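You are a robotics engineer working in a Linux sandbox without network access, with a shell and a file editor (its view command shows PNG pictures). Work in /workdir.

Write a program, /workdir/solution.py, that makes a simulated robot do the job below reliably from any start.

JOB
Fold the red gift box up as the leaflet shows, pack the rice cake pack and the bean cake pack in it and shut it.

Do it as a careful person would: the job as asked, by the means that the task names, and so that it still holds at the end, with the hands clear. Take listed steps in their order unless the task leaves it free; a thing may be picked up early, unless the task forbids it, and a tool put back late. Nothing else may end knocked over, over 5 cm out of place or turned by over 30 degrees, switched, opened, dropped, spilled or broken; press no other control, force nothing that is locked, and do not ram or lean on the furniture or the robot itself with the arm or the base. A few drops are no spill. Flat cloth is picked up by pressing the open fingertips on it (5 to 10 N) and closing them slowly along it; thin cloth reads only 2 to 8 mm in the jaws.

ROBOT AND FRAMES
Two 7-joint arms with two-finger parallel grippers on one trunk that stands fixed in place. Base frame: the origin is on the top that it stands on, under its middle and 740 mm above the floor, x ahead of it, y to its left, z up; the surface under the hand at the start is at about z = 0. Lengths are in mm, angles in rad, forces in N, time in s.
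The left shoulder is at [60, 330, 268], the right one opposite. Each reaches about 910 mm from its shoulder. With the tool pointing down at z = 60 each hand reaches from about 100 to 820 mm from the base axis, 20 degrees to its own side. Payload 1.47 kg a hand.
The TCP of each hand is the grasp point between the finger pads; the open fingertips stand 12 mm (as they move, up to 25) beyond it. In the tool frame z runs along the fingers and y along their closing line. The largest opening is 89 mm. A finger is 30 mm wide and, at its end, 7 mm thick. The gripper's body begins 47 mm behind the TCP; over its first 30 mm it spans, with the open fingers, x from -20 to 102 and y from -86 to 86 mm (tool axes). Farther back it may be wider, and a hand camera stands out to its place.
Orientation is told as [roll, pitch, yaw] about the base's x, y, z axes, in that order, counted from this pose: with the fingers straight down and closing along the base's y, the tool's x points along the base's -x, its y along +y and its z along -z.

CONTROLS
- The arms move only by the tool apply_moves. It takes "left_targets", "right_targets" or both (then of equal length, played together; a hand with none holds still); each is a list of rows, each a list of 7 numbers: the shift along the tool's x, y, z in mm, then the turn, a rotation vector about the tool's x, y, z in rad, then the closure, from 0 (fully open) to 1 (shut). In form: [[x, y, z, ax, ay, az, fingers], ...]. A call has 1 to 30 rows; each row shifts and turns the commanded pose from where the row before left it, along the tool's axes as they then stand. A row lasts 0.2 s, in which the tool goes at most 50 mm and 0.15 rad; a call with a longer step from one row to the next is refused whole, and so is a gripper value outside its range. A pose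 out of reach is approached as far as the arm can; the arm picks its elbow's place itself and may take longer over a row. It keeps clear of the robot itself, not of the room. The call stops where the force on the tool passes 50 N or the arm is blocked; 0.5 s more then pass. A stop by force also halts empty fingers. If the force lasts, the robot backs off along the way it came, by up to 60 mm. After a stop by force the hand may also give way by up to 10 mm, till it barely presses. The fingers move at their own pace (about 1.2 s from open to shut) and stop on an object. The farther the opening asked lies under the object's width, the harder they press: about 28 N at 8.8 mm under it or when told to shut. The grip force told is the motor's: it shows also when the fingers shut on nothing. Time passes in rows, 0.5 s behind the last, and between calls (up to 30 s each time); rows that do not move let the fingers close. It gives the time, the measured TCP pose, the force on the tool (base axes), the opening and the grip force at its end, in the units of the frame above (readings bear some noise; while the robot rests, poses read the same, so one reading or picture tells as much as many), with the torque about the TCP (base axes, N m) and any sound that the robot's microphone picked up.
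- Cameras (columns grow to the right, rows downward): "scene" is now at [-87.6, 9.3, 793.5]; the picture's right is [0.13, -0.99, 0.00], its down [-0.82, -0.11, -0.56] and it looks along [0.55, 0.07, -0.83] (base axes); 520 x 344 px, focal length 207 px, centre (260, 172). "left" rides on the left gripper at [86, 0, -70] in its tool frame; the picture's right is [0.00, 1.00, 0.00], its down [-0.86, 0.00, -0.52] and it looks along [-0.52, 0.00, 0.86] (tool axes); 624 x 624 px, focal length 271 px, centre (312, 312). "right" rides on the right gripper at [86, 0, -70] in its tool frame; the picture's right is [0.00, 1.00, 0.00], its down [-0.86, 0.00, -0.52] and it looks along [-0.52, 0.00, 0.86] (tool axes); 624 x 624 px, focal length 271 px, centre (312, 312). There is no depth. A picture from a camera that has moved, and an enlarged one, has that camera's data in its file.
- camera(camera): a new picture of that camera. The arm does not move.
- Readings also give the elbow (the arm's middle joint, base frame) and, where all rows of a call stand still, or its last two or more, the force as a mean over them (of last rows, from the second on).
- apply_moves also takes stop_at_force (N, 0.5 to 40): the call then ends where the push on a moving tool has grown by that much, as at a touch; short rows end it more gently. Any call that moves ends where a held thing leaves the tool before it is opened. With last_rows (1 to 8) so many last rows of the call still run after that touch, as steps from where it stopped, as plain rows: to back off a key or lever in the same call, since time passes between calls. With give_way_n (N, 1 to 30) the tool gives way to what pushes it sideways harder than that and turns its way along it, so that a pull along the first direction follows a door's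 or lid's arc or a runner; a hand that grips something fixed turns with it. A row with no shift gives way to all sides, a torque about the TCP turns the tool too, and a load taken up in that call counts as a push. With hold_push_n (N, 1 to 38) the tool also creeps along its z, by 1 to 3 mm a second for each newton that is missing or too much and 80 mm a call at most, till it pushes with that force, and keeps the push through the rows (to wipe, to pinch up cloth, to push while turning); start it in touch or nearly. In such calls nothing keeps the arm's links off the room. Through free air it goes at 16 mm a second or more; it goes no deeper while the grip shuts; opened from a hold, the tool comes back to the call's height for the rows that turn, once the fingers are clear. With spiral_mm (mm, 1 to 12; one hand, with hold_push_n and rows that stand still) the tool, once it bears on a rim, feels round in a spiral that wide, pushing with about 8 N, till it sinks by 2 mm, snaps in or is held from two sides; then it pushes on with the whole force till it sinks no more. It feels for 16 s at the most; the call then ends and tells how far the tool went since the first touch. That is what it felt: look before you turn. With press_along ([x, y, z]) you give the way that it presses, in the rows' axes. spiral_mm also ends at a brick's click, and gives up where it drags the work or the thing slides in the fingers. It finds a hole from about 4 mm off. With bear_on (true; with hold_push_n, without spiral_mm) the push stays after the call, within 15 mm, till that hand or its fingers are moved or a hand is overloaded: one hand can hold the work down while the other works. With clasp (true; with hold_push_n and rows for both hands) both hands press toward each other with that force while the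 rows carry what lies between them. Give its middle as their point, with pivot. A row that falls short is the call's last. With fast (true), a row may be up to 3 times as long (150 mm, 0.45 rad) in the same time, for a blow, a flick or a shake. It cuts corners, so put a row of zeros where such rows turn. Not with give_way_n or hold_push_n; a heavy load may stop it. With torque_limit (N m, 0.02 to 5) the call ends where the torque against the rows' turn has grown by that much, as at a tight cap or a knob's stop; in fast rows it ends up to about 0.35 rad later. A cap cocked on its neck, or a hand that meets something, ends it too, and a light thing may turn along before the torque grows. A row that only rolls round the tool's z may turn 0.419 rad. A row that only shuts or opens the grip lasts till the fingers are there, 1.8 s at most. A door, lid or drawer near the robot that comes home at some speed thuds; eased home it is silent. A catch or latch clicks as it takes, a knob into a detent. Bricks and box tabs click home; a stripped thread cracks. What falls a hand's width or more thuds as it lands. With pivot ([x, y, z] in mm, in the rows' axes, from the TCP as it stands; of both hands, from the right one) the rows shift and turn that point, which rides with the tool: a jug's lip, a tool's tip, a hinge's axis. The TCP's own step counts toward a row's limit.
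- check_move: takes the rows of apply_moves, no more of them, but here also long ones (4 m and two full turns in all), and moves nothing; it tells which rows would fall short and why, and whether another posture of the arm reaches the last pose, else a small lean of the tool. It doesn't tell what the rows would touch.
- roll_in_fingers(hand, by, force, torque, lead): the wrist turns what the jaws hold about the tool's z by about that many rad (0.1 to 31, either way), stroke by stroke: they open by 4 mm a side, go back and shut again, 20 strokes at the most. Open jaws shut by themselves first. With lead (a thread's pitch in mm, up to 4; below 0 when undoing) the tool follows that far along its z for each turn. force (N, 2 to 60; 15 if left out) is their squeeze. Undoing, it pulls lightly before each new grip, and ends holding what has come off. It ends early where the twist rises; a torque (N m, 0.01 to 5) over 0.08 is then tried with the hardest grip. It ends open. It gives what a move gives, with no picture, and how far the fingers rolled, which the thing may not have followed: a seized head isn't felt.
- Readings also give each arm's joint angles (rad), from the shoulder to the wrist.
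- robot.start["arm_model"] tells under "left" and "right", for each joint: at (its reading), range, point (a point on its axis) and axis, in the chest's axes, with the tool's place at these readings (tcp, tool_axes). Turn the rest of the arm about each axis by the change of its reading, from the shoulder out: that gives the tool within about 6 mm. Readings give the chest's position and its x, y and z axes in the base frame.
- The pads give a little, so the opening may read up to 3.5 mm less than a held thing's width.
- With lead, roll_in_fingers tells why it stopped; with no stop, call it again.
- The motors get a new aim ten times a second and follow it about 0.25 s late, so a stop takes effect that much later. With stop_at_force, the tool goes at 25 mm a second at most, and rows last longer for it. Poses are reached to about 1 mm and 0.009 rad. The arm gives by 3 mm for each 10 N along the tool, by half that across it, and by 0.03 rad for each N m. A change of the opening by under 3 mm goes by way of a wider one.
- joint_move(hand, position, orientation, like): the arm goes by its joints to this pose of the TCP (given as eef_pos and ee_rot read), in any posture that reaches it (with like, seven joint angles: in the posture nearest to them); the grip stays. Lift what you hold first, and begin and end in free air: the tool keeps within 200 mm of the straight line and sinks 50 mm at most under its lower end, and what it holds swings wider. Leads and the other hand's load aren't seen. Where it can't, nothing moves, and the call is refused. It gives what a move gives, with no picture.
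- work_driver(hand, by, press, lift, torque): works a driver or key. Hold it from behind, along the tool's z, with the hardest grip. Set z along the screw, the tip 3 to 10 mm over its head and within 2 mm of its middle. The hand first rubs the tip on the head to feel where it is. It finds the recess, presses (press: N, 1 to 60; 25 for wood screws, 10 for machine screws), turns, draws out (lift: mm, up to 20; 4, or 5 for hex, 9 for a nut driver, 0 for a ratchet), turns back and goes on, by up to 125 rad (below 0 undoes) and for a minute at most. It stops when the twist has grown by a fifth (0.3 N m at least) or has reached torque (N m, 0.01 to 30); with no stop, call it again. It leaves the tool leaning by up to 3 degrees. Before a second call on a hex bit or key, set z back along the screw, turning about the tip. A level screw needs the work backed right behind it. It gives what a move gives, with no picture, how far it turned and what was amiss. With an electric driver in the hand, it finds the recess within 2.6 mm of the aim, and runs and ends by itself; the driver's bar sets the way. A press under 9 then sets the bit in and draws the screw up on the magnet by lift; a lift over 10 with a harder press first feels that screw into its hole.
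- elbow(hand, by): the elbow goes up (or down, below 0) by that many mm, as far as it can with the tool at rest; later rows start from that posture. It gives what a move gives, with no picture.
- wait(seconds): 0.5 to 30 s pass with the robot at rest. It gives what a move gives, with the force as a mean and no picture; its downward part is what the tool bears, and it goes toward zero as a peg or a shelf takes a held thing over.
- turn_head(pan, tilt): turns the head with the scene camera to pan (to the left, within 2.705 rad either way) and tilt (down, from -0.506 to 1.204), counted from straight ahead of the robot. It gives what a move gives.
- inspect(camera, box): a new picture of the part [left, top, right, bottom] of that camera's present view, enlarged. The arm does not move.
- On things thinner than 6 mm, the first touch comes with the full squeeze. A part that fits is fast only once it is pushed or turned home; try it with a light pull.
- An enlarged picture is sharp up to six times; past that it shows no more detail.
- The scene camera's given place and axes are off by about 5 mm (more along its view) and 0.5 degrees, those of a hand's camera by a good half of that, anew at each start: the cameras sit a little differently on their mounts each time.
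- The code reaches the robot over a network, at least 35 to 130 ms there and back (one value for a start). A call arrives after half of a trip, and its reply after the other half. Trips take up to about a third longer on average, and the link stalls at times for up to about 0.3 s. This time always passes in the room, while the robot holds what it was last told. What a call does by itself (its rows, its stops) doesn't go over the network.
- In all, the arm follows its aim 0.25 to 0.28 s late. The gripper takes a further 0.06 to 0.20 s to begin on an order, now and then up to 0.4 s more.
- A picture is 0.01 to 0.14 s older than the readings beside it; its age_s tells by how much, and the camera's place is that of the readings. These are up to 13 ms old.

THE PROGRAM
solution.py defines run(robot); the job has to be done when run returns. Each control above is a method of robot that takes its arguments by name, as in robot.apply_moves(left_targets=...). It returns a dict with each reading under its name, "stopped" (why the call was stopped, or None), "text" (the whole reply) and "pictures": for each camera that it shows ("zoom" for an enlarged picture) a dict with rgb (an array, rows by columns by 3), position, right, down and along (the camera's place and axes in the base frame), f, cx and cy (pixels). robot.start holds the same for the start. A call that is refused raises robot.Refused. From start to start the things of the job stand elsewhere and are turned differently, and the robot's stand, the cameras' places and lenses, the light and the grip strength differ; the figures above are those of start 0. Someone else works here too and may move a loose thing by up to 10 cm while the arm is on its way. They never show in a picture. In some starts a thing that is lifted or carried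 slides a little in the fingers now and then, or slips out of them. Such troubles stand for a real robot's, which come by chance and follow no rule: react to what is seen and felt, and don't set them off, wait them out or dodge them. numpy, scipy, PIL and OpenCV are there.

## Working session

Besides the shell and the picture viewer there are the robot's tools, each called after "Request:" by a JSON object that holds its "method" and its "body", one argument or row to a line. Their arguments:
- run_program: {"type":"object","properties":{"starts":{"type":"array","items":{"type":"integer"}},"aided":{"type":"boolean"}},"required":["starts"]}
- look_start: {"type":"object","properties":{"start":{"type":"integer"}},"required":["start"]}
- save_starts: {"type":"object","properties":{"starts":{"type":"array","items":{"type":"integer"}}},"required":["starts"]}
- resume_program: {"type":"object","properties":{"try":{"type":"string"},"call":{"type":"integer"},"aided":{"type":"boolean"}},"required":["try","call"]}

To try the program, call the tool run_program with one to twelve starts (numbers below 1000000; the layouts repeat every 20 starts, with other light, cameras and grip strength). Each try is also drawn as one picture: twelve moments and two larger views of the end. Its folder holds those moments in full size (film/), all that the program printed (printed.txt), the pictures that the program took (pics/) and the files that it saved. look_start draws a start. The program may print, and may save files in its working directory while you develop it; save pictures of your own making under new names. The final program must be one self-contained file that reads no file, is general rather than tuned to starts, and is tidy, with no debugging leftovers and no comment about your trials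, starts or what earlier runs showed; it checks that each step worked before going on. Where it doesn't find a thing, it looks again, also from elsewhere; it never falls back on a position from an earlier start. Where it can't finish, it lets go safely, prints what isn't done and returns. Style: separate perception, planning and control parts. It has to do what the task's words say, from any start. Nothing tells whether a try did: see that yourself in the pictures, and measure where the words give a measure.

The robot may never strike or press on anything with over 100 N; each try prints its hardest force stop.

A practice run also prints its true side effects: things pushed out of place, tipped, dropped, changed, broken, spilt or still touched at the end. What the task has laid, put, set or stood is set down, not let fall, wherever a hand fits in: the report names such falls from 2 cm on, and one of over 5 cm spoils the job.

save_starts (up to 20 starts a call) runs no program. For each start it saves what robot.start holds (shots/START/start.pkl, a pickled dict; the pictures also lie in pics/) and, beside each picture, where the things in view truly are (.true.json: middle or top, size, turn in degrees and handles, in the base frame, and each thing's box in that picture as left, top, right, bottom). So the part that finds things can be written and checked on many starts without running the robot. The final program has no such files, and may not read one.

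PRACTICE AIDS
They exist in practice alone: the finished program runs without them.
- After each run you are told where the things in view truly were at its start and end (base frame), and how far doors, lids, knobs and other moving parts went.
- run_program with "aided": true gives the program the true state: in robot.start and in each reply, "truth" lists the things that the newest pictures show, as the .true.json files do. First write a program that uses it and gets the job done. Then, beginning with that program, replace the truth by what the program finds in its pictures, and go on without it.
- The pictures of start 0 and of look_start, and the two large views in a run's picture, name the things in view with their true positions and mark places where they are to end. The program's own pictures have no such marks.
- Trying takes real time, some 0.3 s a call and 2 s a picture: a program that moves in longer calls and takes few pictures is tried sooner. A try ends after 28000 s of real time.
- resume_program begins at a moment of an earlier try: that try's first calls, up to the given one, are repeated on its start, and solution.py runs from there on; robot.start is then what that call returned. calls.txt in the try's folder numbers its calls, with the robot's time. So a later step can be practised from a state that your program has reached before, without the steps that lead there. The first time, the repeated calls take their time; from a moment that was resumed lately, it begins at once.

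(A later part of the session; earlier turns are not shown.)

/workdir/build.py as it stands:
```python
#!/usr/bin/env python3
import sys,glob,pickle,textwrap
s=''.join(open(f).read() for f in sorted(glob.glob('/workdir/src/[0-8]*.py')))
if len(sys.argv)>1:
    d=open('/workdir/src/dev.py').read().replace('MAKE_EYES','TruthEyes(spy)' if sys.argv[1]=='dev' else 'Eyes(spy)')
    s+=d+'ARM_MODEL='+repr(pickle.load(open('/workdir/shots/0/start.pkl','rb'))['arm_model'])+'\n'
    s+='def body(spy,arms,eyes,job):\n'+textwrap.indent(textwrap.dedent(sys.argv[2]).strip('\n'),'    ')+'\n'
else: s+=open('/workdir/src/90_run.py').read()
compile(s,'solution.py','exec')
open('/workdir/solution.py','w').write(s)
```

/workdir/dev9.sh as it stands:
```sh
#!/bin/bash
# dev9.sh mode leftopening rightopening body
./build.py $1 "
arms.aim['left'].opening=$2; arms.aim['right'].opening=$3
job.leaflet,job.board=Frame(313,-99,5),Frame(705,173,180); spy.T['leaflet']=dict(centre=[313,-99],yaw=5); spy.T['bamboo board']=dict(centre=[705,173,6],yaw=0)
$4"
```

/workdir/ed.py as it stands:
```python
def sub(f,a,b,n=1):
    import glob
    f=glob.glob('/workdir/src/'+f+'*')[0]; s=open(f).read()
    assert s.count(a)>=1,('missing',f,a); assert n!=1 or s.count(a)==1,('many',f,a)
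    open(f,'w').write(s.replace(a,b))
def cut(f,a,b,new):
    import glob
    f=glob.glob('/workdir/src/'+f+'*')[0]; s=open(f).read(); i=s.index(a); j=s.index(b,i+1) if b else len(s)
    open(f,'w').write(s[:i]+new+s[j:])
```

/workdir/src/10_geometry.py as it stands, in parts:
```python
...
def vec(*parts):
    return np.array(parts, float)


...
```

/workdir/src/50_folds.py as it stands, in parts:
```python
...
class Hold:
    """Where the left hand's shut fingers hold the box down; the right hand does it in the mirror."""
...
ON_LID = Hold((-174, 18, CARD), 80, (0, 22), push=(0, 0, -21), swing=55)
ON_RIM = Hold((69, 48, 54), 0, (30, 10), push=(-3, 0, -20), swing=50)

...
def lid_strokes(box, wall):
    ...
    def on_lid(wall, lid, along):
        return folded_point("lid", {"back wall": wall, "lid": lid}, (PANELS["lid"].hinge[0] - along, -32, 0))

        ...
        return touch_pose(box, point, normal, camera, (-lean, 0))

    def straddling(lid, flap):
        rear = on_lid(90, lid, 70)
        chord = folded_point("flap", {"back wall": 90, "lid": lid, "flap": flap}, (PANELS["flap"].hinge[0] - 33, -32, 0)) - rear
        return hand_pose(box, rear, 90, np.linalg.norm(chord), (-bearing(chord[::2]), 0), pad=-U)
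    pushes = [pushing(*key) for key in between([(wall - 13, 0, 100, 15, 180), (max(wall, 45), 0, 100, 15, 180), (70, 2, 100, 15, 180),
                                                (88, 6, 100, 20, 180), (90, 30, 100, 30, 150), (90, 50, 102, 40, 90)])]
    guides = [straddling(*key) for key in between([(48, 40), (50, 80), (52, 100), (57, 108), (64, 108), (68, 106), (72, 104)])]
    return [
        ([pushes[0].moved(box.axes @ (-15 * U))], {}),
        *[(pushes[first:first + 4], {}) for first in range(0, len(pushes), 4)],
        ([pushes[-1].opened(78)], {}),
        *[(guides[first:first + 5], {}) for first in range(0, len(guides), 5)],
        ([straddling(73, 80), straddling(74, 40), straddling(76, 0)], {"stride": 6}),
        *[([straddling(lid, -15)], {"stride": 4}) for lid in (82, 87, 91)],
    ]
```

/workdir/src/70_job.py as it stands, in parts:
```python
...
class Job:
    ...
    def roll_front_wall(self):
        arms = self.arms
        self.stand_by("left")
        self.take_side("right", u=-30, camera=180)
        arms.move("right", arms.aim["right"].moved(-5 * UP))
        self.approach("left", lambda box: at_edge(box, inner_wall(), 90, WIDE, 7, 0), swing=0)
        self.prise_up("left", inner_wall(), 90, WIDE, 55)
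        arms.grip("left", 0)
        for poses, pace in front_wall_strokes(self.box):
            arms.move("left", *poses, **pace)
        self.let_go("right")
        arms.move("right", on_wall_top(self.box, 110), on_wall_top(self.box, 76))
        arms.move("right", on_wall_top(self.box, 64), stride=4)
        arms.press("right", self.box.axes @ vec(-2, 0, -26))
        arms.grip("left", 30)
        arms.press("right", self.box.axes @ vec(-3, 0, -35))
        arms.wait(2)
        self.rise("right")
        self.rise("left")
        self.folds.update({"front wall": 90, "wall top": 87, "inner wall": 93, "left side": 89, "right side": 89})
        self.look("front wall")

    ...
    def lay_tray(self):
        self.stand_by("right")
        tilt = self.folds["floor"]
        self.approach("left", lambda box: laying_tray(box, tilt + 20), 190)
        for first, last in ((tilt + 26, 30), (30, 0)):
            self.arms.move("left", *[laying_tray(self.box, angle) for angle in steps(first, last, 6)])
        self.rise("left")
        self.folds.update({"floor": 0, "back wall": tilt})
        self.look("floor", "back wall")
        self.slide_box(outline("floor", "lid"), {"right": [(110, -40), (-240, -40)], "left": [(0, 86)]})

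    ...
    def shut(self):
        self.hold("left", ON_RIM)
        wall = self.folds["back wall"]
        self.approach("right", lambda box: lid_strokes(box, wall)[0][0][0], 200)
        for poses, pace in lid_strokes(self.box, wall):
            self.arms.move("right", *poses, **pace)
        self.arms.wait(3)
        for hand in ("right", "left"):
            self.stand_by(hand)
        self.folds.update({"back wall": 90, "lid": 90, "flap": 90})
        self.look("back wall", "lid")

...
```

View /workdir/v/m.png

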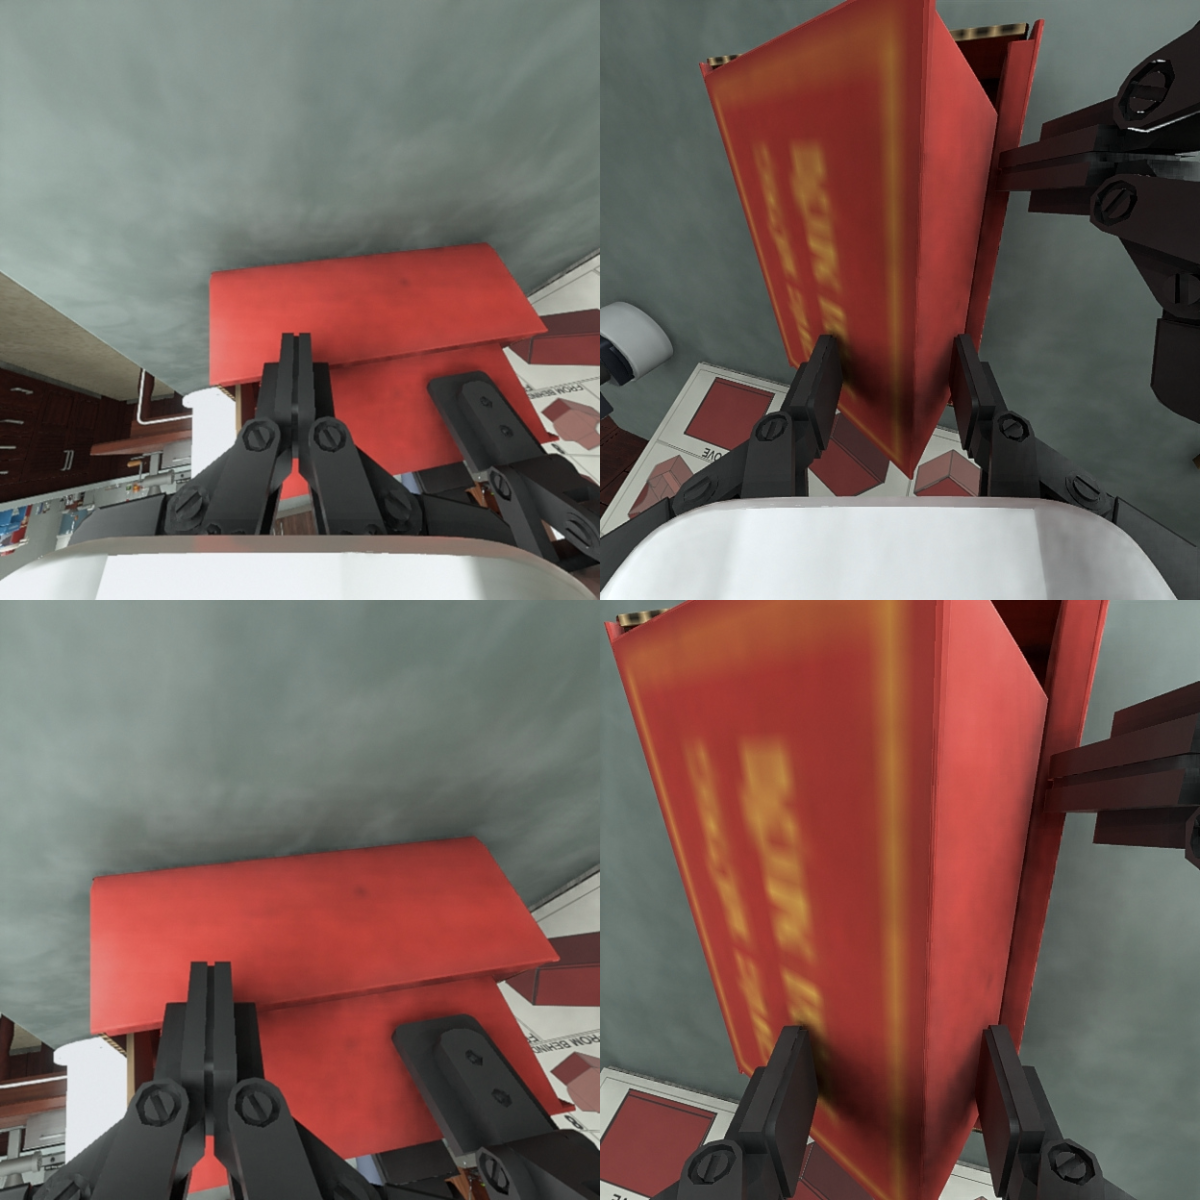

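```bash
cd /workdir && python - <<'E'
from ed import *
sub('50','Hold((69, 48, 54), 0, (30, 10), push=(-3, 0, -20), swing=50)','Hold((70.5, 48, 53), 0, (30, 10), push=(-3, 0, -20), swing=15)')
sub('50','rear = on_lid(90, lid, 70)','rear = on_lid(90, lid, 66)')
sub('50','[(48, 40), (50, 80), (52, 100), (57, 108), (64, 108), (68, 106), (72, 104)]','[(48, 40), (50, 80), (52, 104), (55, 119), (63, 119), (68, 115), (73, 110)]')
sub('50','straddling(73, 80), straddling(74, 40), straddling(76, 0)','straddling(74, 80), straddling(75, 40), straddling(77, 0)')
E
./dev9.sh dev 56 0 "job.look()
job.shut()
"
```

```text
(no output)
```

Request:
{"method": "resume_program", "body": {
  "try": "043_start9",
  "call": 451,
  "aided": true
}}

```text
start 9: the program ran to its end; ended at 532 s after 19 calls; force stops 0; side effects: gift front is still touched; gift roll is still touched; picture: runs/046_start9/film.png
truly, at the start (base frame, mm): red gift box middle [316.0, 162.0, 2.0], turned 96.0 degrees; rice cake pack middle [705.0, 223.0, 17.0], turned 180.0 degrees; red gift box inside top [314.0, 162.0, 3.0], turned 96.0 degrees; bean cake pack middle [705.0, 123.0, 17.0], turned 180.0 degrees; leaflet middle [313.0, -99.0, 133.0], turned -175.0 degrees; red gift box left front ear middle [418.0, 55.0, 2.0], turned to -0.0 degrees (shut 90.0, open 0.0); red gift box left side middle [329.0, 45.0, 2.0], turned to -0.0 degrees (shut 90.0, open 0.0); red gift box right front ear middle [393.0, 288.0, 2.0], turned to -0.0 degrees (shut 90.0, open 0.0); red gift box wall top middle [444.0, 176.0, 2.0], turned to -0.0 degrees (shut 90.0, open 0.0); red gift box front wall middle [410.0, 172.0, 2.0], turned to -0.0 degrees (shut 90.0, open 0.0); red gift box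 inner wall middle [477.0, 180.0, 2.0], turned to -0.0 degrees (shut 90.0, open 0.0); red gift box left back ear middle [239.0, 36.0, 2.0], turned to 0.0 degrees (shut 90.0, open 0.0); red gift box right side middle [303.0, 278.0, 2.0], turned to -0.0 degrees (shut 90.0, open 0.0); red gift box back wall middle [222.0, 152.0, 2.0], turned to -0.0 degrees (shut 90.0, open 0.0); red gift box right back ear middle [214.0, 268.0, 2.0], turned to 0.0 degrees (shut 90.0, open 0.0); bamboo board middle [705.0, 173.0, 6.0], turned 180.0 degrees
truly, at the end (base frame, mm): red gift box middle [361.0, 202.0, 2.0], turned 95.0 degrees; rice cake pack middle [352.0, 201.0, 12.0], turned 95.0 degrees; red gift box inside top [359.0, 202.0, 3.0], turned 95.0 degrees; bean cake pack middle [352.0, 200.0, 30.0], turned 95.0 degrees; red gift box right front ear middle [417.0, 264.0, 32.0], turned to 89.6 degrees (shut 90.0, open 0.0); red gift box wall top middle [422.0, 207.0, 63.0], turned to 88.3 degrees (shut 90.0, open 0.0); red gift box front wall middle [425.0, 208.0, 32.0], turned to 89.6 degrees (shut 90.0, open 0.0); red gift box inner wall middle [418.0, 207.0, 33.0], turned to 91.1 degrees (shut 90.0, open 0.0); red gift box right side middle [353.0, 288.0, 32.0], turned to 89.8 degrees (shut 90.0, open 0.0); red gift box left front ear middle [426.0, 150.0, 32.0], turned to 89.6 degrees (shut 90.0, open 0.0); red gift box lid flap middle [153.0, 184.0, 135.0], turned to 49.6 degrees (shut 90.0, open 0.0); red gift box left lid wing middle [219.0, 109.0, 93.0], turned to 95.0 degrees (shut 90.0, open 0.0); red gift box right back ear middle [295.0, 254.0, 32.0], turned to 89.7 degrees (shut 90.0, open 0.0); red gift box lid middle [201.0, 188.0, 74.0], turned to 0.0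 degrees (shut 90.0, open 0.0); red gift box left side middle [368.0, 116.0, 32.0], turned to 89.1 degrees (shut 90.0, open 0.0); red gift box left back ear middle [304.0, 139.0, 32.0], turned to 87.0 degrees (shut 90.0, open 0.0)
truly, parts that move: red gift box left front ear turns from 90 (shut) to 0 (open) degrees: -0 at the start, -0 to 89.6 on the way, 89.6 at the end; red gift box left side turns from 90 (shut) to 0 (open) degrees: -0 at the start, -0 to 89.1 on the way, 89.1 at the end; red gift box right front ear turns from 90 (shut) to 0 (open) degrees: -0 at the start, -0 to 89.6 on the way, 89.6 at the end; red gift box wall top turns from 90 (shut) to 0 (open) degrees: -0 at the start, -0 to 88.3 on the way, 88.3 at the end; red gift box front wall turns from 90 (shut) to 0 (open) degrees: -0 at the start, -0 to 89.6 on the way, 89.6 at the end; red gift box inner wall turns from 90 (shut) to 0 (open) degrees: -0 at the start, -0 to 91.1 on the way, 91.1 at the end; red gift box left back ear turns from 90 (shut) to 0 (open) degrees: 0 at the start, 0 to 87 on the way, 87 at the end; red gift box right side turns from 90 (shut) to 0 (open) degrees: -0 at the start, -0 to 89.8 on the way, 89.8 at the end
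FAILED a move was cut short: out of reach
18 {'wt': 88, 'iw': 91, 'fw': 90, 'beL': 90, 'beR': 87, 'sR': 89, 'sL': 90, 'feR': 90, 'bw': 37, 'lid': 0, 'wR': 95, 'wL': 94, 'feL': 90, 'fl': 50, 'box': '361,202,2,y5,t0', 'rice': '352,201,12,y95,t0', 'bean': '352,200,30,y95,t0'}
```

```bash
cd /workdir && ./lg | grep -vE "camera|inspect" | sed -E 's/ (rice|bean)=[^ ]*//g' | cut -c1-170
```

```text
/workdir/runs/046_start9
5 518 hover L 397,231,150 w56 F0,0,1 o0 e1 
6 520 hover L 439,261,151 w56 F-1,0,-1 o0 e6 
7 522 hover L 439,261,151 w0 F0,0,0 o0 e6 
11 523 hold L 440,261,90 w0 F0,0,0 o0 e9 
12 524 hold L 440,261,80 w0 F0,0,5 o0 e9 
13 525 press L 440,261,80 w0 F1,0,11 o0 e9 
14 526 press L 441,261,79 w0 F0,1,15 o0 e9 
15 527 press L 441,261,79 w0 F2,1,17 o0 e9 
16 527 press L 441,261,79 w0 F1,1,18 o0 e9 
17 528 press L 441,261,79 w0 F1,0,20 o0 e9 
REFUSED joint_move it found no way there; nothing moved [106.49455631722167, 147.6114240707343, 223.52863933888003]
18 532 hover R 214,115,224 w0 F0,0,-1 o21 e-1 c212 fl=50 right hand out of reach, approached as far as the arm can: row 16 (row 16: the arm would meet the other arm; shor
FAILED a move was cut short: out of reach
```

```bash
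cd /workdir && python - <<'E'
from ed import *
sub('50','push=(-3, 0, -20), swing=15)','push=(-3, 0, -20), swing=50)')
sub('70','{"right": [(110, -40), (-240, -40)], "left": [(0, 86)]}','{"right": [(45, -32), (-240, -32)], "left": [(-260, -32), (90, 50)]}')
sub('70','[0][0][0], 200)','[0][0][0], 190)')
sub('70','vec(-2, 0, -26)','vec(-1, 0, -25)'); sub('70','vec(-3, 0, -35)','vec(-2, 0, -34)')
E
./build.py dev "job.all()"
```

```text
(no output)
```

Request:
{"method": "run_program", "body": {
  "starts": [1,2,4,6,14,16],
  "aided": true
}}

```text
start 1: the program ran to its end; ended at 559 s after 496 calls; force stops 0; side effects: none; picture: runs/047_start1/film.png
truly, at the start (base frame, mm): red gift box middle [294.0, 168.0, 2.0], turned 95.0 degrees; rice cake pack middle [631.0, 221.0, 17.0], turned -56.0 degrees; red gift box inside top [292.0, 168.0, 3.0], turned 95.0 degrees; bean cake pack middle [713.0, 277.0, 17.0], turned -56.0 degrees; leaflet middle [283.0, -90.0, 133.0], turned -174.0 degrees; red gift box left front ear middle [394.0, 60.0, 2.0], turned to -0.0 degrees (shut 90.0, open 0.0); red gift box left side middle [304.0, 52.0, 2.0], turned to -0.0 degrees (shut 90.0, open 0.0); red gift box inner wall middle [455.0, 183.0, 2.0], turned to -0.0 degrees (shut 90.0, open 0.0); red gift box wall top middle [422.0, 180.0, 2.0], turned to -0.0 degrees (shut 90.0, open 0.0); red gift box right front ear middle [374.0, 293.0, 2.0], turned to -0.0 degrees (shut 90.0, open 0.0); red gift box front wall middle [388.0, 177.0, 2.0], turned to -0.0 degrees (shut 90.0, open 0.0); red gift box right side middle [284.0, 285.0, 2.0], turned to -0.0 degrees (shut 90.0, open 0.0); red gift box left back ear middle [215.0, 44.0, 2.0], turned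 to 0.0 degrees (shut 90.0, open 0.0); red gift box right back ear middle [194.0, 277.0, 2.0], turned to 0.0 degrees (shut 90.0, open 0.0); red gift box back wall middle [200.0, 160.0, 2.0], turned to -0.0 degrees (shut 90.0, open 0.0); bamboo board middle [672.0, 249.0, 6.0], turned -56.0 degrees
truly, at the end (base frame, mm): red gift box middle [407.0, 207.0, 2.0], turned 100.0 degrees; red gift box right lid wing middle [383.0, 308.0, 73.0], turned to -2.6 degrees (shut 90.0, open 0.0); red gift box left lid wing middle [419.0, 127.0, 51.0], turned to 91.5 degrees (shut 90.0, open 0.0); red gift box left side middle [422.0, 122.0, 32.0], turned to 89.3 degrees (shut 90.0, open 0.0); red gift box right side middle [391.0, 293.0, 32.0], turned to 89.1 degrees (shut 90.0, open 0.0); red gift box left front ear middle [477.0, 161.0, 32.0], turned to 89.6 degrees (shut 90.0, open 0.0); red gift box lid middle [398.0, 206.0, 72.0], turned to 83.6 degrees (shut 90.0, open 0.0); red gift box wall top middle [467.0, 218.0, 63.0], turned to 87.1 degrees (shut 90.0, open 0.0); red gift box lid flap middle [458.0, 216.0, 55.0], turned to 94.1 degrees (shut 90.0, open 0.0); red gift box inner wall middle [463.0, 217.0, 33.0], turned to 92.2 degrees (shut 90.0, open 0.0); red gift box front wall middle [470.0, 219.0, 32.0], turned to 89.5 degrees (shut 90.0, open 0.0); red gift box back wall middle [342.0, 195.0, 32.0], turned to 87.3 degrees (shut 90.0, open 0.0); leaflet middle [283.0, -90.0, 133.0], turned -174.0 degrees; bamboo board middle [672.0, 249.0, 6.0], turned -56.0 degrees
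truly, parts that move: red gift box left front ear turns from 90 (shut) to 0 (open) degrees: -0 at the start, -4.1 to 156.3 on the way, 89.6 at the end; red gift box left side turns from 90 (shut) to 0 (open) degrees: -0 at the start, -0 to 136.7 on the way, 89.3 at the end; red gift box inner wall turns from 90 (shut) to 0 (open) degrees: -0 at the start, -0 to 121.3 on the way, 92.2 at the end; red gift box wall top turns from 90 (shut) to 0 (open) degrees: -0 at the start, -0 to 89.8 on the way, 87.1 at the end; red gift box right front ear turns from 90 (shut) to 0 (open) degrees: -0 at the start, -4.4 to 159.7 on the way, 89.6 at the end; red gift box front wall turns from 90 (shut) to 0 (open) degrees: -0 at the start, -0 to 90.5 on the way, 89.5 at the end; red gift box right side turns from 90 (shut) to 0 (open) degrees: -0 at the start, -0 to 136.9 on the way, 89.1 at the end; red gift box left back ear turns from 90 (shut) to 0 (open) degrees: 0 at the start, -4.1 to 156.3 on the way, 89.4 at the end
496 {'feR': 90, 'sR': 89, 'iw': 92, 'wt': 87, 'feL': 90, 'fw': 90, 'sL': 89, 'beR': 89, 'beL': 90, 'bw': 87, 'wL': -3, 'lid': 84, 'wR': 92, 'fl': 94, 'box': '407,207,2,y10,t0', 'rice': '398,207,12,y-80,t0', 'bean': '399,208,30,y-80,t0'}

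start 2: the program ran to its end; ended at 499 s after 434 calls; force stops 0; side effects: qua rice is still touched; picture: runs/047_start2/film.png
truly, at the start (base frame, mm): red gift box middle [395.0, 160.0, 2.0], turned 75.0 degrees; rice cake pack middle [736.0, 85.0, 17.0], turned -31.0 degrees; red gift box inside top [394.0, 160.0, 3.0], turned 75.0 degrees; bean cake pack middle [788.0, 171.0, 17.0], turned -31.0 degrees; leaflet middle [344.0, -107.0, 133.0], turned -179.0 degrees; red gift box left front ear middle [452.0, 23.0, 2.0], turned to -0.0 degrees (shut 90.0, open 0.0); red gift box left side middle [365.0, 46.0, 2.0], turned to -0.0 degrees (shut 90.0, open 0.0); red gift box right side middle [426.0, 273.0, 2.0], turned to -0.0 degrees (shut 90.0, open 0.0); red gift box right back ear middle [339.0, 296.0, 2.0], turned to 0.0 degrees (shut 90.0, open 0.0); red gift box back wall middle [304.0, 184.0, 2.0], turned to -0.0 degrees (shut 90.0, open 0.0); red gift box wall top middle [519.0, 126.0, 2.0], turned to -0.0 degrees (shut 90.0, open 0.0); red gift box front wall middle [487.0, 135.0, 2.0], turned to -0.0 degrees (shut 90.0, open 0.0); red gift box inner wall middle [552.0, 117.0, 2.0], turned to -0.0 degrees (shut 90.0, open 0.0); red gift box right front ear middle [513.0, 249.0, 2.0], turned to -0.0 degrees (shut 90.0, open 0.0); red gift box right lid wing middle [242.0, 309.0, 2.0], turned to 0.0 degrees (shut 90.0, open 0.0); red gift box left back ear middle [278.0, 70.0, 2.0], turned to 0.0 degrees (shut 90.0, open 0.0)
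truly, at the end (base frame, mm): red gift box middle [447.0, 184.0, 2.0], turned 91.0 degrees; rice cake pack middle [506.0, 161.0, 106.0], turned -149.0 degrees; red gift box inside top [445.0, 184.0, 3.0], turned 91.0 degrees; bean cake pack middle [788.0, 171.0, 17.0], turned -31.0 degrees; red gift box wall top middle [508.0, 185.0, 63.0], turned to 88.0 degrees (shut 90.0, open 0.0); red gift box inner wall middle [504.0, 185.0, 33.0], turned to 91.3 degrees (shut 90.0, open 0.0); red gift box front wall middle [511.0, 185.0, 32.0], turned to 89.5 degrees (shut 90.0, open 0.0); red gift box left side middle [448.0, 97.0, 32.0], turned to 89.1 degrees (shut 90.0, open 0.0); red gift box right side middle [445.0, 271.0, 32.0], turned to 89.7 degrees (shut 90.0, open 0.0); red gift box left back ear middle [385.0, 126.0, 32.0], turned to 86.4 degrees (shut 90.0, open 0.0); red gift box right back ear middle [384.0, 240.0, 32.0], turned to 87.1 degrees (shut 90.0, open 0.0); red gift box back wall middle [358.0, 183.0, 20.0], turned to 37.6 degrees (shut 90.0, open 0.0); red gift box left lid wing middle [300.0, 102.0, 94.0], turned to 94.5 degrees (shut 90.0, open 0.0); red gift box lid middle [287.0, 182.0, 75.0], turned to 0.1 degrees (shut 90.0, open 0.0); red gift box right lid wing middle [297.0, 262.0, 94.0], turned to 94.4 degrees (shut 90.0, open 0.0); leaflet middle [344.0, -107.0, 133.0], turned -179.0 degrees
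truly, parts that move: red gift box left front ear turns from 90 (shut) to 0 (open) degrees: -0 at the start, -6.2 to 156.8 on the way, 89.6 at the end; red gift box left side turns from 90 (shut) to 0 (open) degrees: -0 at the start, -0 to 137.9 on the way, 89.1 at the end; red gift box right side turns from 90 (shut) to 0 (open) degrees: -0 at the start, -0 to 137.6 on the way, 89.7 at the end; red gift box right back ear turns from 90 (shut) to 0 (open) degrees: 0 at the start, -5.7 to 161.1 on the way, 87.1 at the end; red gift box back wall turns from 90 (shut) to 0 (open) degrees: -0 at the start, -1 to 89.8 on the way, 37.6 at the end; red gift box wall top turns from 90 (shut) to 0 (open) degrees: -0 at the start, -0 to 89.8 on the way, 88 at the end; red gift box front wall turns from 90 (shut) to 0 (open) degrees: -0 at the start, -0 to 90.4 on the way, 89.5 at the end; red gift box inner wall turns from 90 (shut) to 0 (open) degrees: -0 at the start, -0 to 121.4 on the way, 91.3 at the end
FAILED a move was cut short: out of reach
431 {'feR': 90, 'sR': 89, 'sL': 90, 'beL': 87, 'bw': 38, 'wt': 88, 'fw': 90, 'iw': 91, 'feL': 90, 'wL': 94, 'beR': 86, 'lid': 0, 'fl': 50, 'wR': 94, 'box': '447,184,2,y1,t0', 'rice': '506,162,106,y-149,t16', 'bean': '788,171,17,y-31,t0'}

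start 4: the program ran to its end; ended at 471 s after 418 calls; force stops 0; side effects: qua rice is still touched; picture: runs/047_start4/film.png
truly, at the start (base frame, mm): red gift box middle [272.0, 161.0, 2.0], turned 75.0 degrees; rice cake pack middle [676.0, 144.0, 17.0], turned 170.0 degrees; red gift box inside top [270.0, 162.0, 3.0], turned 75.0 degrees; bean cake pack middle [658.0, 46.0, 17.0], turned 170.0 degrees; red gift box right front ear middle [389.0, 251.0, 2.0], turned to -0.0 degrees (shut 90.0, open 0.0); red gift box right side middle [302.0, 275.0, 2.0], turned to -0.0 degrees (shut 90.0, open 0.0); red gift box wall top middle [396.0, 128.0, 2.0], turned to -0.0 degrees (shut 90.0, open 0.0); red gift box front wall middle [363.0, 137.0, 2.0], turned to -0.0 degrees (shut 90.0, open 0.0); red gift box inner wall middle [428.0, 120.0, 2.0], turned to -0.0 degrees (shut 90.0, open 0.0); red gift box right back ear middle [215.0, 298.0, 2.0], turned to 0.0 degrees (shut 90.0, open 0.0); red gift box back wall middle [180.0, 186.0, 2.0], turned to -0.0 degrees (shut 90.0, open 0.0); red gift box left front ear middle [329.0, 25.0, 2.0], turned to -0.0 degrees (shut 90.0, open 0.0); bamboo board middle [667.0, 95.0, 6.0], turned 170.0 degrees; red gift box right lid wing middle [118.0, 310.0, 2.0], turned to 0.0 degrees (shut 90.0, open 0.0); red gift box left side middle [241.0, 48.0, 2.0], turned to -0.0 degrees (shut 90.0, open 0.0)
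truly, at the end (base frame, mm): red gift box middle [472.0, 178.0, 2.0], turned 85.0 degrees; rice cake pack middle [510.0, 169.0, 106.0], turned 27.0 degrees; red gift box inside top [470.0, 178.0, 3.0], turned 85.0 degrees; bean cake pack middle [658.0, 46.0, 17.0], turned 170.0 degrees; red gift box wall top middle [533.0, 173.0, 63.0], turned to 87.9 degrees (shut 90.0, open 0.0); red gift box inner wall middle [529.0, 173.0, 33.0], turned to 91.4 degrees (shut 90.0, open 0.0); red gift box front wall middle [536.0, 172.0, 32.0], turned to 89.5 degrees (shut 90.0, open 0.0); red gift box left front ear middle [528.0, 115.0, 32.0], turned to 89.6 degrees (shut 90.0, open 0.0); red gift box right front ear middle [538.0, 230.0, 32.0], turned to 89.6 degrees (shut 90.0, open 0.0); red gift box left side middle [465.0, 91.0, 32.0], turned to 89.1 degrees (shut 90.0, open 0.0); red gift box right side middle [479.0, 264.0, 32.0], turned to 89.8 degrees (shut 90.0, open 0.0); red gift box left back ear middle [405.0, 126.0, 32.0], turned to 86.5 degrees (shut 90.0, open 0.0); red gift box right back ear middle [416.0, 240.0, 32.0], turned to 88.6 degrees (shut 90.0, open 0.0); red gift box back wall middle [384.0, 185.0, 20.0], turned to 37.3 degrees (shut 90.0, open 0.0); red gift box lid middle [313.0, 191.0, 75.0], turned to 0.1 degrees (shut 90.0, open 0.0); red gift box left lid wing middle [317.0, 110.0, 94.0], turned to 94.5 degrees (shut 90.0, open 0.0)
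truly, parts that move: red gift box right front ear turns from 90 (shut) to 0 (open) degrees: -0 at the start, -3.6 to 160.6 on the way, 89.6 at the end; red gift box right side turns from 90 (shut) to 0 (open) degrees: -0 at the start, -0 to 136.4 on the way, 89.8 at the end; red gift box wall top turns from 90 (shut) to 0 (open) degrees: -0 at the start, -0 to 89.7 on the way, 87.9 at the end; red gift box front wall turns from 90 (shut) to 0 (open) degrees: -0 at the start, -0 to 90.4 on the way, 89.5 at the end; red gift box inner wall turns from 90 (shut) to 0 (open) degrees: -0 at the start, -0 to 120.7 on the way, 91.4 at the end; red gift box right back ear turns from 90 (shut) to 0 (open) degrees: 0 at the start, -3.6 to 160 on the way, 88.6 at the end; red gift box back wall turns from 90 (shut) to 0 (open) degrees: -0 at the start, -1.2 to 89.1 on the way, 37.3 at the end; red gift box left front ear turns from 90 (shut) to 0 (open) degrees: -0 at the start, -5 to 155.2 on the way, 89.6 at the end
FAILED a move was cut short: out of reach
415 {'feL': 90, 'sL': 90, 'wt': 88, 'fw': 90, 'iw': 91, 'beL': 89, 'bw': 37, 'feR': 90, 'wL': 95, 'sR': 89, 'beR': 86, 'lid': 0, 'wR': 94, 'fl': 50, 'box': '472,178,2,y-5,t0', 'rice': '510,169,106,y27,t8', 'bean': '658,46,17,y170,t0'}

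start 6: the program ran to its end; ended at 31 s after 23 calls; force stops 0; side effects: none; picture: runs/047_start6/film.png
truly, at the start (base frame, mm): red gift box middle [426.0, 239.0, 2.0], turned 113.0 degrees; rice cake pack middle [820.0, 59.0, 17.0], turned 12.0 degrees; red gift box inside top [425.0, 239.0, 3.0], turned 113.0 degrees; bean cake pack middle [800.0, 157.0, 17.0], turned 12.0 degrees; leaflet middle [371.0, -128.0, 133.0], turned 172.0 degrees; red gift box left back ear middle [390.0, 96.0, 2.0], turned to 0.0 degrees (shut 90.0, open 0.0); red gift box left lid wing middle [295.0, 70.0, 2.0], turned to 0.0 degrees (shut 90.0, open 0.0); red gift box right side middle [380.0, 347.0, 2.0], turned to -0.0 degrees (shut 90.0, open 0.0); red gift box back wall middle [339.0, 202.0, 2.0], turned to -0.0 degrees (shut 90.0, open 0.0); red gift box right back ear middle [298.0, 311.0, 2.0], turned to 0.0 degrees (shut 90.0, open 0.0); red gift box left side middle [473.0, 132.0, 2.0], turned to -0.0 degrees (shut 90.0, open 0.0); red gift box front wall middle [514.0, 277.0, 2.0], turned to -0.0 degrees (shut 90.0, open 0.0); red gift box right front ear middle [463.0, 382.0, 2.0], turned to -0.0 degrees (shut 90.0, open 0.0); red gift box lid middle [257.0, 167.0, 2.0], turned to -0.0 degrees (shut 90.0, open 0.0); red gift box right lid wing middle [213.0, 261.0, 2.0], turned to 0.0 degrees (shut 90.0, open 0.0); red gift box wall top middle [545.0, 290.0, 2.0], turned to 0.0 degrees (shut 90.0, open 0.0)
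truly, at the end (base frame, mm): red gift box middle [426.0, 239.0, 2.0], turned 113.0 degrees; rice cake pack middle [820.0, 59.0, 17.0], turned 12.0 degrees; red gift box inside top [425.0, 239.0, 3.0], turned 113.0 degrees; bean cake pack middle [800.0, 157.0, 17.0], turned 12.0 degrees; red gift box right side middle [380.0, 347.0, 2.0], turned to -0.0 degrees (shut 90.0, open 0.0); red gift box right front ear middle [463.0, 382.0, 2.0], turned to -0.0 degrees (shut 90.0, open 0.0); red gift box right back ear middle [298.0, 311.0, 2.0], turned to 0.0 degrees (shut 90.0, open 0.0); red gift box front wall middle [514.0, 277.0, 2.0], turned to -0.0 degrees (shut 90.0, open 0.0); red gift box wall top middle [545.0, 290.0, 2.0], turned to 0.0 degrees (shut 90.0, open 0.0); red gift box inner wall middle [575.0, 303.0, 2.0], turned to 0.0 degrees (shut 90.0, open 0.0); red gift box back wall middle [339.0, 202.0, 2.0], turned to -0.0 degrees (shut 90.0, open 0.0); red gift box right lid wing middle [213.0, 261.0, 2.0], turned to 0.0 degrees (shut 90.0, open 0.0); red gift box left side middle [473.0, 132.0, 2.0], turned to -0.0 degrees (shut 90.0, open 0.0); red gift box left front ear middle [555.0, 167.0, 2.0], turned to -0.0 degrees (shut 90.0, open 0.0); red gift box left back ear middle [390.0, 96.0, 2.0], turned to 0.0 degrees (shut 90.0, open 0.0); red gift box lid middle [257.0, 167.0, 2.0], turned to -0.0 degrees (shut 90.0, open 0.0)
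truly, parts that move: red gift box left back ear turns from 90 (shut) to 0 (open) degrees: 0 at the start, 0 to 0 on the way, 0 at the end; red gift box left lid wing turns from 90 (shut) to 0 (open) degrees: 0 at the start, 0 to 0 on the way, 0 at the end; red gift box right side turns from 90 (shut) to 0 (open) degrees: -0 at the start, -0 to -0 on the way, -0 at the end; red gift box back wall turns from 90 (shut) to 0 (open) degrees: -0 at the start, -0 to -0 on the way, -0 at the end; red gift box right back ear turns from 90 (shut) to 0 (open) degrees: 0 at the start, 0 to 0 on the way, 0 at the end; red gift box left side turns from 90 (shut) to 0 (open) degrees: -0 at the start, -0 to -0 on the way, -0 at the end; red gift box front wall turns from 90 (shut) to 0 (open) degrees: -0 at the start, -0 to -0 on the way, -0 at the end; red gift box right front ear turns from 90 (shut) to 0 (open) degrees: -0 at the start, -0 to -0 on the way, -0 at the end
FAILED a move was cut short: out of reach
22 {'beR': 0, 'wR': 0, 'sL': 0, 'bw': 0, 'beL': 0, 'sR': 0, 'fw': 0, 'feL': 0, 'lid': 0, 'wL': 0, 'wt': 0, 'feR': 0, 'iw': 0, 'box': '426,239,2,y23,t0', 'rice': '820,59,17,y12,t0', 'bean': '800,157,17,y12,t0'}

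start 14: the program ran to its end; ended at 31 s after 25 calls; force stops 0; side effects: none; picture: runs/047_start14/film.png
truly, at the start (base frame, mm): red gift box middle [429.0, -56.0, 2.0], turned 53.0 degrees; rice cake pack middle [738.0, -263.0, 17.0], turned -141.0 degrees; red gift box inside top [427.0, -55.0, 3.0], turned 53.0 degrees; bean cake pack middle [801.0, -340.0, 17.0], turned -141.0 degrees; leaflet middle [222.0, -256.0, 133.0], turned 133.0 degrees; red gift box right back ear middle [428.0, 92.0, 2.0], turned to 0.0 degrees (shut 90.0, open 0.0); red gift box back wall middle [354.0, 2.0, 2.0], turned to -0.0 degrees (shut 90.0, open 0.0); red gift box right lid wing middle [343.0, 141.0, 2.0], turned to 0.0 degrees (shut 90.0, open 0.0); red gift box lid middle [283.0, 57.0, 2.0], turned to -0.0 degrees (shut 90.0, open 0.0); red gift box right side middle [500.0, 37.0, 2.0], turned to -0.0 degrees (shut 90.0, open 0.0); red gift box left front ear middle [429.0, -203.0, 2.0], turned to -0.0 degrees (shut 90.0, open 0.0); red gift box lid flap middle [215.0, 108.0, 2.0], turned to -0.0 degrees (shut 90.0, open 0.0); red gift box left back ear middle [286.0, -94.0, 2.0], turned to 0.0 degrees (shut 90.0, open 0.0); red gift box left lid wing middle [217.0, -24.0, 2.0], turned to 0.0 degrees (shut 90.0, open 0.0); red gift box right front ear middle [572.0, -18.0, 2.0], turned to -0.0 degrees (shut 90.0, open 0.0); red gift box front wall middle [504.0, -113.0, 2.0], turned to -0.0 degrees (shut 90.0, open 0.0)
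truly, at the end (base frame, mm): red gift box middle [429.0, -56.0, 2.0], turned 53.0 degrees; rice cake pack middle [738.0, -263.0, 17.0], turned -141.0 degrees; red gift box inside top [427.0, -55.0, 3.0], turned 53.0 degrees; bean cake pack middle [801.0, -340.0, 17.0], turned -141.0 degrees; red gift box front wall middle [504.0, -113.0, 2.0], turned to -0.0 degrees (shut 90.0, open 0.0); red gift box right side middle [500.0, 37.0, 2.0], turned to -0.0 degrees (shut 90.0, open 0.0); red gift box wall top middle [531.0, -134.0, 2.0], turned to -0.0 degrees (shut 90.0, open 0.0); red gift box back wall middle [354.0, 2.0, 2.0], turned to -0.0 degrees (shut 90.0, open 0.0); red gift box left side middle [358.0, -149.0, 2.0], turned to -0.0 degrees (shut 90.0, open 0.0); red gift box right front ear middle [572.0, -18.0, 2.0], turned to -0.0 degrees (shut 90.0, open 0.0); red gift box inner wall middle [557.0, -154.0, 2.0], turned to -0.0 degrees (shut 90.0, open 0.0); red gift box left front ear middle [429.0, -203.0, 2.0], turned to -0.0 degrees (shut 90.0, open 0.0); red gift box right back ear middle [428.0, 92.0, 2.0], turned to 0.0 degrees (shut 90.0, open 0.0); red gift box left back ear middle [286.0, -94.0, 2.0], turned to 0.0 degrees (shut 90.0, open 0.0); red gift box lid middle [283.0, 57.0, 2.0], turned to -0.0 degrees (shut 90.0, open 0.0); red gift box right lid wing middle [343.0, 141.0, 2.0], turned to 0.0 degrees (shut 90.0, open 0.0)
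truly, parts that move: red gift box right back ear turns from 90 (shut) to 0 (open) degrees: 0 at the start, 0 to 0 on the way, 0 at the end; red gift box back wall turns from 90 (shut) to 0 (open) degrees: -0 at the start, -0 to -0 on the way, -0 at the end; red gift box right lid wing turns from 90 (shut) to 0 (open) degrees: 0 at the start, 0 to 0 on the way, 0 at the end; red gift box lid turns from 90 (shut) to 0 (open) degrees: -0 at the start, -0 to -0 on the way, -0 at the end; red gift box right side turns from 90 (shut) to 0 (open) degrees: -0 at the start, -0 to -0 on the way, -0 at the end; red gift box left front ear turns from 90 (shut) to 0 (open) degrees: -0 at the start, -0 to -0 on the way, -0 at the end; red gift box lid flap turns from 90 (shut) to 0 (open) degrees: -0 at the start, -0 to -0 on the way, -0 at the end; red gift box left back ear turns from 90 (shut) to 0 (open) degrees: 0 at the start, 0 to 0 on the way, 0 at the end
FAILED a move was cut short: out of reach
25 {'beL': 0, 'bw': 0, 'wL': 0, 'lid': 0, 'sL': 0, 'feR': 0, 'fl': 0, 'beR': 0, 'wR': 0, 'feL': 0, 'fw': 0, 'sR': 0, 'iw': 0, 'wt': 0, 'box': '429,-56,2,y-37,t0', 'rice': '738,-263,17,y-141,t0', 'bean': '801,-340,17,y-141,t0'}

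start 16: the program ran to its end; ended at 457 s after 406 calls; force stops 0; side effects: none; picture: runs/047_start16/film.png
truly, at the start (base frame, mm): red gift box middle [293.0, 151.0, 2.0], turned 82.0 degrees; rice cake pack middle [643.0, 46.0, 17.0], turned 3.0 degrees; red gift box inside top [291.0, 151.0, 3.0], turned 82.0 degrees; bean cake pack middle [638.0, 146.0, 17.0], turned 3.0 degrees; leaflet middle [315.0, -101.0, 133.0], turned 178.0 degrees; red gift box right front ear middle [399.0, 254.0, 2.0], turned to -0.0 degrees (shut 90.0, open 0.0); red gift box left front ear middle [366.0, 22.0, 2.0], turned to -0.0 degrees (shut 90.0, open 0.0); red gift box right side middle [309.0, 267.0, 2.0], turned to -0.0 degrees (shut 90.0, open 0.0); red gift box inner wall middle [453.0, 128.0, 2.0], turned to -0.0 degrees (shut 90.0, open 0.0); red gift box wall top middle [420.0, 133.0, 2.0], turned to -0.0 degrees (shut 90.0, open 0.0); red gift box front wall middle [387.0, 138.0, 2.0], turned to -0.0 degrees (shut 90.0, open 0.0); red gift box left side middle [276.0, 35.0, 2.0], turned to -0.0 degrees (shut 90.0, open 0.0); bamboo board middle [640.0, 96.0, 6.0], turned 3.0 degrees; red gift box right back ear middle [220.0, 279.0, 2.0], turned to 0.0 degrees (shut 90.0, open 0.0); red gift box left back ear middle [187.0, 48.0, 2.0], turned to 0.0 degrees (shut 90.0, open 0.0); red gift box back wall middle [199.0, 164.0, 2.0], turned to -0.0 degrees (shut 90.0, open 0.0)
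truly, at the end (base frame, mm): red gift box middle [444.0, 183.0, 2.0], turned 91.0 degrees; rice cake pack middle [643.0, 46.0, 17.0], turned 3.0 degrees; red gift box inside top [442.0, 183.0, 3.0], turned 91.0 degrees; bean cake pack middle [638.0, 146.0, 17.0], turned 3.0 degrees; bamboo board middle [640.0, 96.0, 6.0], turned 3.0 degrees; red gift box left front ear middle [506.0, 127.0, 33.0], turned to 89.6 degrees (shut 90.0, open 0.0); red gift box wall top middle [505.0, 184.0, 63.0], turned to 87.0 degrees (shut 90.0, open 0.0); red gift box front wall middle [508.0, 184.0, 32.0], turned to 89.5 degrees (shut 90.0, open 0.0); red gift box inner wall middle [501.0, 184.0, 33.0], turned to 92.3 degrees (shut 90.0, open 0.0); red gift box left side middle [446.0, 96.0, 32.0], turned to 89.0 degrees (shut 90.0, open 0.0); red gift box right front ear middle [504.0, 241.0, 32.0], turned to 89.6 degrees (shut 90.0, open 0.0); red gift box left back ear middle [383.0, 125.0, 33.0], turned to 86.5 degrees (shut 90.0, open 0.0); red gift box left lid wing middle [296.0, 100.0, 93.0], turned to 93.1 degrees (shut 90.0, open 0.0); leaflet middle [315.0, -102.0, 133.0], turned 178.0 degrees; red gift box right side middle [443.0, 270.0, 32.0], turned to 89.7 degrees (shut 90.0, open 0.0); red gift box back wall middle [355.0, 182.0, 20.0], turned to 36.9 degrees (shut 90.0, open 0.0)
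truly, parts that move: red gift box right front ear turns from 90 (shut) to 0 (open) degrees: -0 at the start, -3.9 to 160.2 on the way, 89.6 at the end; red gift box left front ear turns from 90 (shut) to 0 (open) degrees: -0 at the start, -4.2 to 155.8 on the way, 89.6 at the end; red gift box right side turns from 90 (shut) to 0 (open) degrees: -0 at the start, -0 to 136.6 on the way, 89.7 at the end; red gift box inner wall turns from 90 (shut) to 0 (open) degrees: -0 at the start, -0 to 120.8 on the way, 92.3 at the end; red gift box wall top turns from 90 (shut) to 0 (open) degrees: -0 at the start, -0 to 89.1 on the way, 87 at the end; red gift box front wall turns from 90 (shut) to 0 (open) degrees: -0 at the start, -0 to 90.4 on the way, 89.5 at the end; red gift box left side turns from 90 (shut) to 0 (open) degrees: -0 at the start, -0 to 136.8 on the way, 89 at the end; red gift box right back ear turns from 90 (shut) to 0 (open) degrees: 0 at the start, -3.9 to 159.5 on the way, 88.3 at the end
FAILED a move was cut short: out of reach
405 {'feL': 90, 'feR': 90, 'sL': 90, 'iw': 92, 'wt': 87, 'fw': 90, 'sR': 89, 'beL': 88, 'beR': 86, 'bw': 37, 'wL': 95, 'lid': 0, 'wR': 93, 'fl': 50, 'box': '444,183,2,y1,t0', 'rice': '643,46,17,y3,t0', 'bean': '638,146,17,y3,t0'}
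```

```bash
cd /workdir
for s in 2 4 6 14 16; do echo $s; grep -vE "camera|inspect" runs/047_start$s/log.txt | tail -5 | sed -E 's/ (rice|bean)=[^ ]*//g; s/hand out of reach, approached as far as the arm can//'; done; echo; grep -vE "camera|inspect" runs/047_start1/log.txt | awk '/raise_back_wall/{f=1} f&&n<26{print;n++}'; grep -E "shut|REFUSED" runs/047_start1/log.txt| sed -E 's/ (rice|bean)=[^ ]*//g'; for s in 1 2 4 16; do grep -oE " c[0-9]+" runs/047_start$s/log.txt | tr -d ' c' | sort -n | head -1; grep -c REFUSED runs/047_start$s/log.txt; done
```

```text
2
REFUSED joint_move it found no way there; nothing moved [512.1276029852203, 163.0002888762219, 123.01203720636317]
430 498 hover L 513,162,123 w48 F0,0,-1 o0 e-42
REFUSED joint_move it found no way there; nothing moved [437.9316218982522, 187.83883701539656, 123.62433095650354]
431 499 hover L 505,165,123 w48 F0,1,-1 o0 e-81 left : row 2 (row 2: joint 7 at its end (1 is at the shoulder); short by 8.0 mm and 0.122 rad)
FAILED a move was cut short: out of reach
4
REFUSED joint_move it found no way there; nothing moved [516.2320903086321, 169.99324652616218, 122.96914790393353]
414 469 hover L 516,170,124 w48 F-1,0,-1 o0 e-51
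REFUSED joint_move it found no way there; nothing moved [463.0342477171743, 178.78440168472892, 123.98877434122991]
415 470 hover L 510,171,122 w48 F0,1,-2 o0 e-98 left : row 2 (row 2: joint 7 at its end (1 is at the shoulder); short by 6.0 mm and 0.122 rad)
FAILED a move was cut short: out of reach
6
20 28 hover R 401,-114,324 w89 F-1,0,-1 o0 e0 c61 
21 30 hover R 436,40,325 w89 F-1,0,-1 o0 e-1 c185 
REFUSED joint_move it found no way there; nothing moved [482.3567505625613, 208.60400246694894, 334.35863986500215]
22 31 hover R 472,170,332 w89 F0,-1,0 o0 e-2 c143  right : row 4 (row 4: the arm is stretched; short by 5.0 mm and 0.0 rad)
FAILED a move was cut short: out of reach
14
21 27 hover L 435,-52,175 w0 F0,0,0 o0 e38 
22 28 hover L 440,-55,174 w0 F0,0,0 o0 e31 
23 30 hover L 452,-60,175 w0 F0,0,0 o0 e18 
25 31 rise L 449,-59,199 w0 F0,1,0 o0 e21  left : row 2 (row 2: joint 6 at its end (1 is at the shoulder); short by 26.0 mm and 0.0 rad)
FAILED a move was cut short: out of reach
16
403 454 hover L 491,213,146 w50 F0,1,-1 o0 e-2 
404 455 hover L 542,158,136 w50 F-1,0,0 o0 e-7 
REFUSED joint_move it found no way there; nothing moved [643.0, 46.0, 118.01659420284375]
405 457 hover L 616,79,126 w50 F0,0,0 o0 e21  left : row 3 (row 3: the arm would meet the other arm; short by 5.0 mm and 0.0 rad)
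FAILED a move was cut short: out of reach

293 328 raise_back_wall L 553,264,63 w0 F0,0,1 o20 e0 
294 330 raise_back_wall L 512,269,120 w0 F5,-2,2 o19 e0 wt=88 beR=88 bw=15 lid=9 box=453,239,37,y-3,t24
295 331 raise_back_wall L 442,272,158 w0 F1,1,1 o20 e0 beL=89 bw=56 lid=3 box=427,241,60,y-3,t60
296 333 raise_back_wall L 362,276,157 w0 F1,0,1 o19 e0 beR=90 bw=89 lid=0 box=395,242,66,y-3,t90
297 336 raise_back_wall L 362,276,157 w0 F0,0,2 o19 e0 box=396,242,66,y-3,t89
298 337 raise_back_wall L 485,269,161 w0 F-2,0,0 o20 e0 iw=92 beR=88 bw=40 box=444,240,43,y-3,t40
299 338 rise L 485,269,223 w0 F0,0,0 o19 e0 
300 340 hover L 496,328,224 w0 F0,-1,0 o20 e-3 
301 341 hover L 501,357,225 w0 F1,0,0 o20 e0 
302 343 hover L 507,386,225 w0 F0,0,-1 o20 e33 
306 345 hover L 263,356,181 w0 F0,-1,0 o20 e42 
307 347 hover L 263,356,181 w56 F0,0,-1 o19 e42 
311 348 prise_up L 264,365,32 w56 F0,-1,1 o19 e25 
312 350 prise_up L 264,363,23 w58 F-2,14,-3 o20 e22 
313 353 prise_up L 263,339,64 w55 F-1,0,0 o19 e30 
314 354 prise_up L 265,369,64 w55 F0,0,-1 o18 e33 
315 355 crease L 265,368,26 w55 F0,0,0 o20 e24 
316 359 crease L 260,298,43 w27 F0,-1,1 o19 e38 
317 364 crease L 260,298,43 w27 F0,0,-1 o19 e38 
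318 366 crease L 264,379,83 w27 F-1,0,0 o18 e43 
319 367 rise L 265,379,124 w27 F1,0,1 o20 e47 
323 369 rise R 280,217,222 w0 F0,0,-1 o0 e4 c205 box=444,240,42,y-3,t40
324 372 hover R 491,87,224 w0 F0,-1,0 o0 e0 c155 
325 373 rise L 266,378,183 w27 F-1,1,-1 o0 e51 
326 376 hover L 286,275,182 w26 F0,0,0 o0 e58 
327 377 hover L 286,275,182 w0 F0,0,0 o0 e58 
471 520 shut R 160,136,76 w0 F0,0,0 o20 e-2 c143 
472 521 shut R 201,143,118 w0 F0,0,-1 o19 e-2 c165 bw=41
473 522 shut R 260,152,166 w0 F-1,0,0 o19 e-1 c195 bw=64 lid=2
474 524 shut R 321,163,184 w0 F0,0,0 o19 e-2 c203 bw=84 lid=5
475 525 shut R 371,170,180 w0 F-2,0,0 o17 e0 c191 beR=90 bw=90 lid=23
476 527 shut R 406,176,157 w0 F-1,0,2 o18 e4 c168 lid=44
477 528 shut R 412,176,148 w0 F0,-1,1 o19 e5 c161 lid=49
478 530 shut R 413,176,148 w79 F0,0,1 o18 e5 c161 lid=42 fl=48
479 532 shut R 431,178,131 w69 F1,0,2 o18 e-1 c172 lid=52 fl=72
480 533 shut R 430,179,127 w55 F2,2,1 o18 e-4 c170 beR=89 lid=62 wR=93 fl=90
481 535 shut R 436,179,118 w50 F1,-1,1 o18 e-6 c157 lid=66 wR=92 fl=103 box=410,207,2,y9,t0
482 537 shut R 442,181,106 w51 F0,0,1 o18 e-8 c129 lid=70 fl=104 box=409,207,2,y9,t0
483 540 shut R 446,181,95 w54 F1,0,4 o18 e-9 c94 lid=76 fl=99
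484 541 shut R 453,182,102 w86 F-1,0,0 o17 e0 c154 lid=80 fl=96
485 543 shut R 453,183,98 w84 F-1,0,2 o17 e1 c151 wL=-3 lid=84 fl=94
486 544 shut R 456,183,91 w85 F-1,0,4 o18 e0 c147 wL=-8 lid=87 fl=92
487 545 shut R 458,184,83 w85 F-1,-2,5 o17 e-1 c143 sL=89 beR=90 wL=-14 lid=90 fl=90
488 548 shut R 458,184,83 w85 F0,-1,5 o18 e-1 c143 
70
0
61
3
47
3
57
1
```

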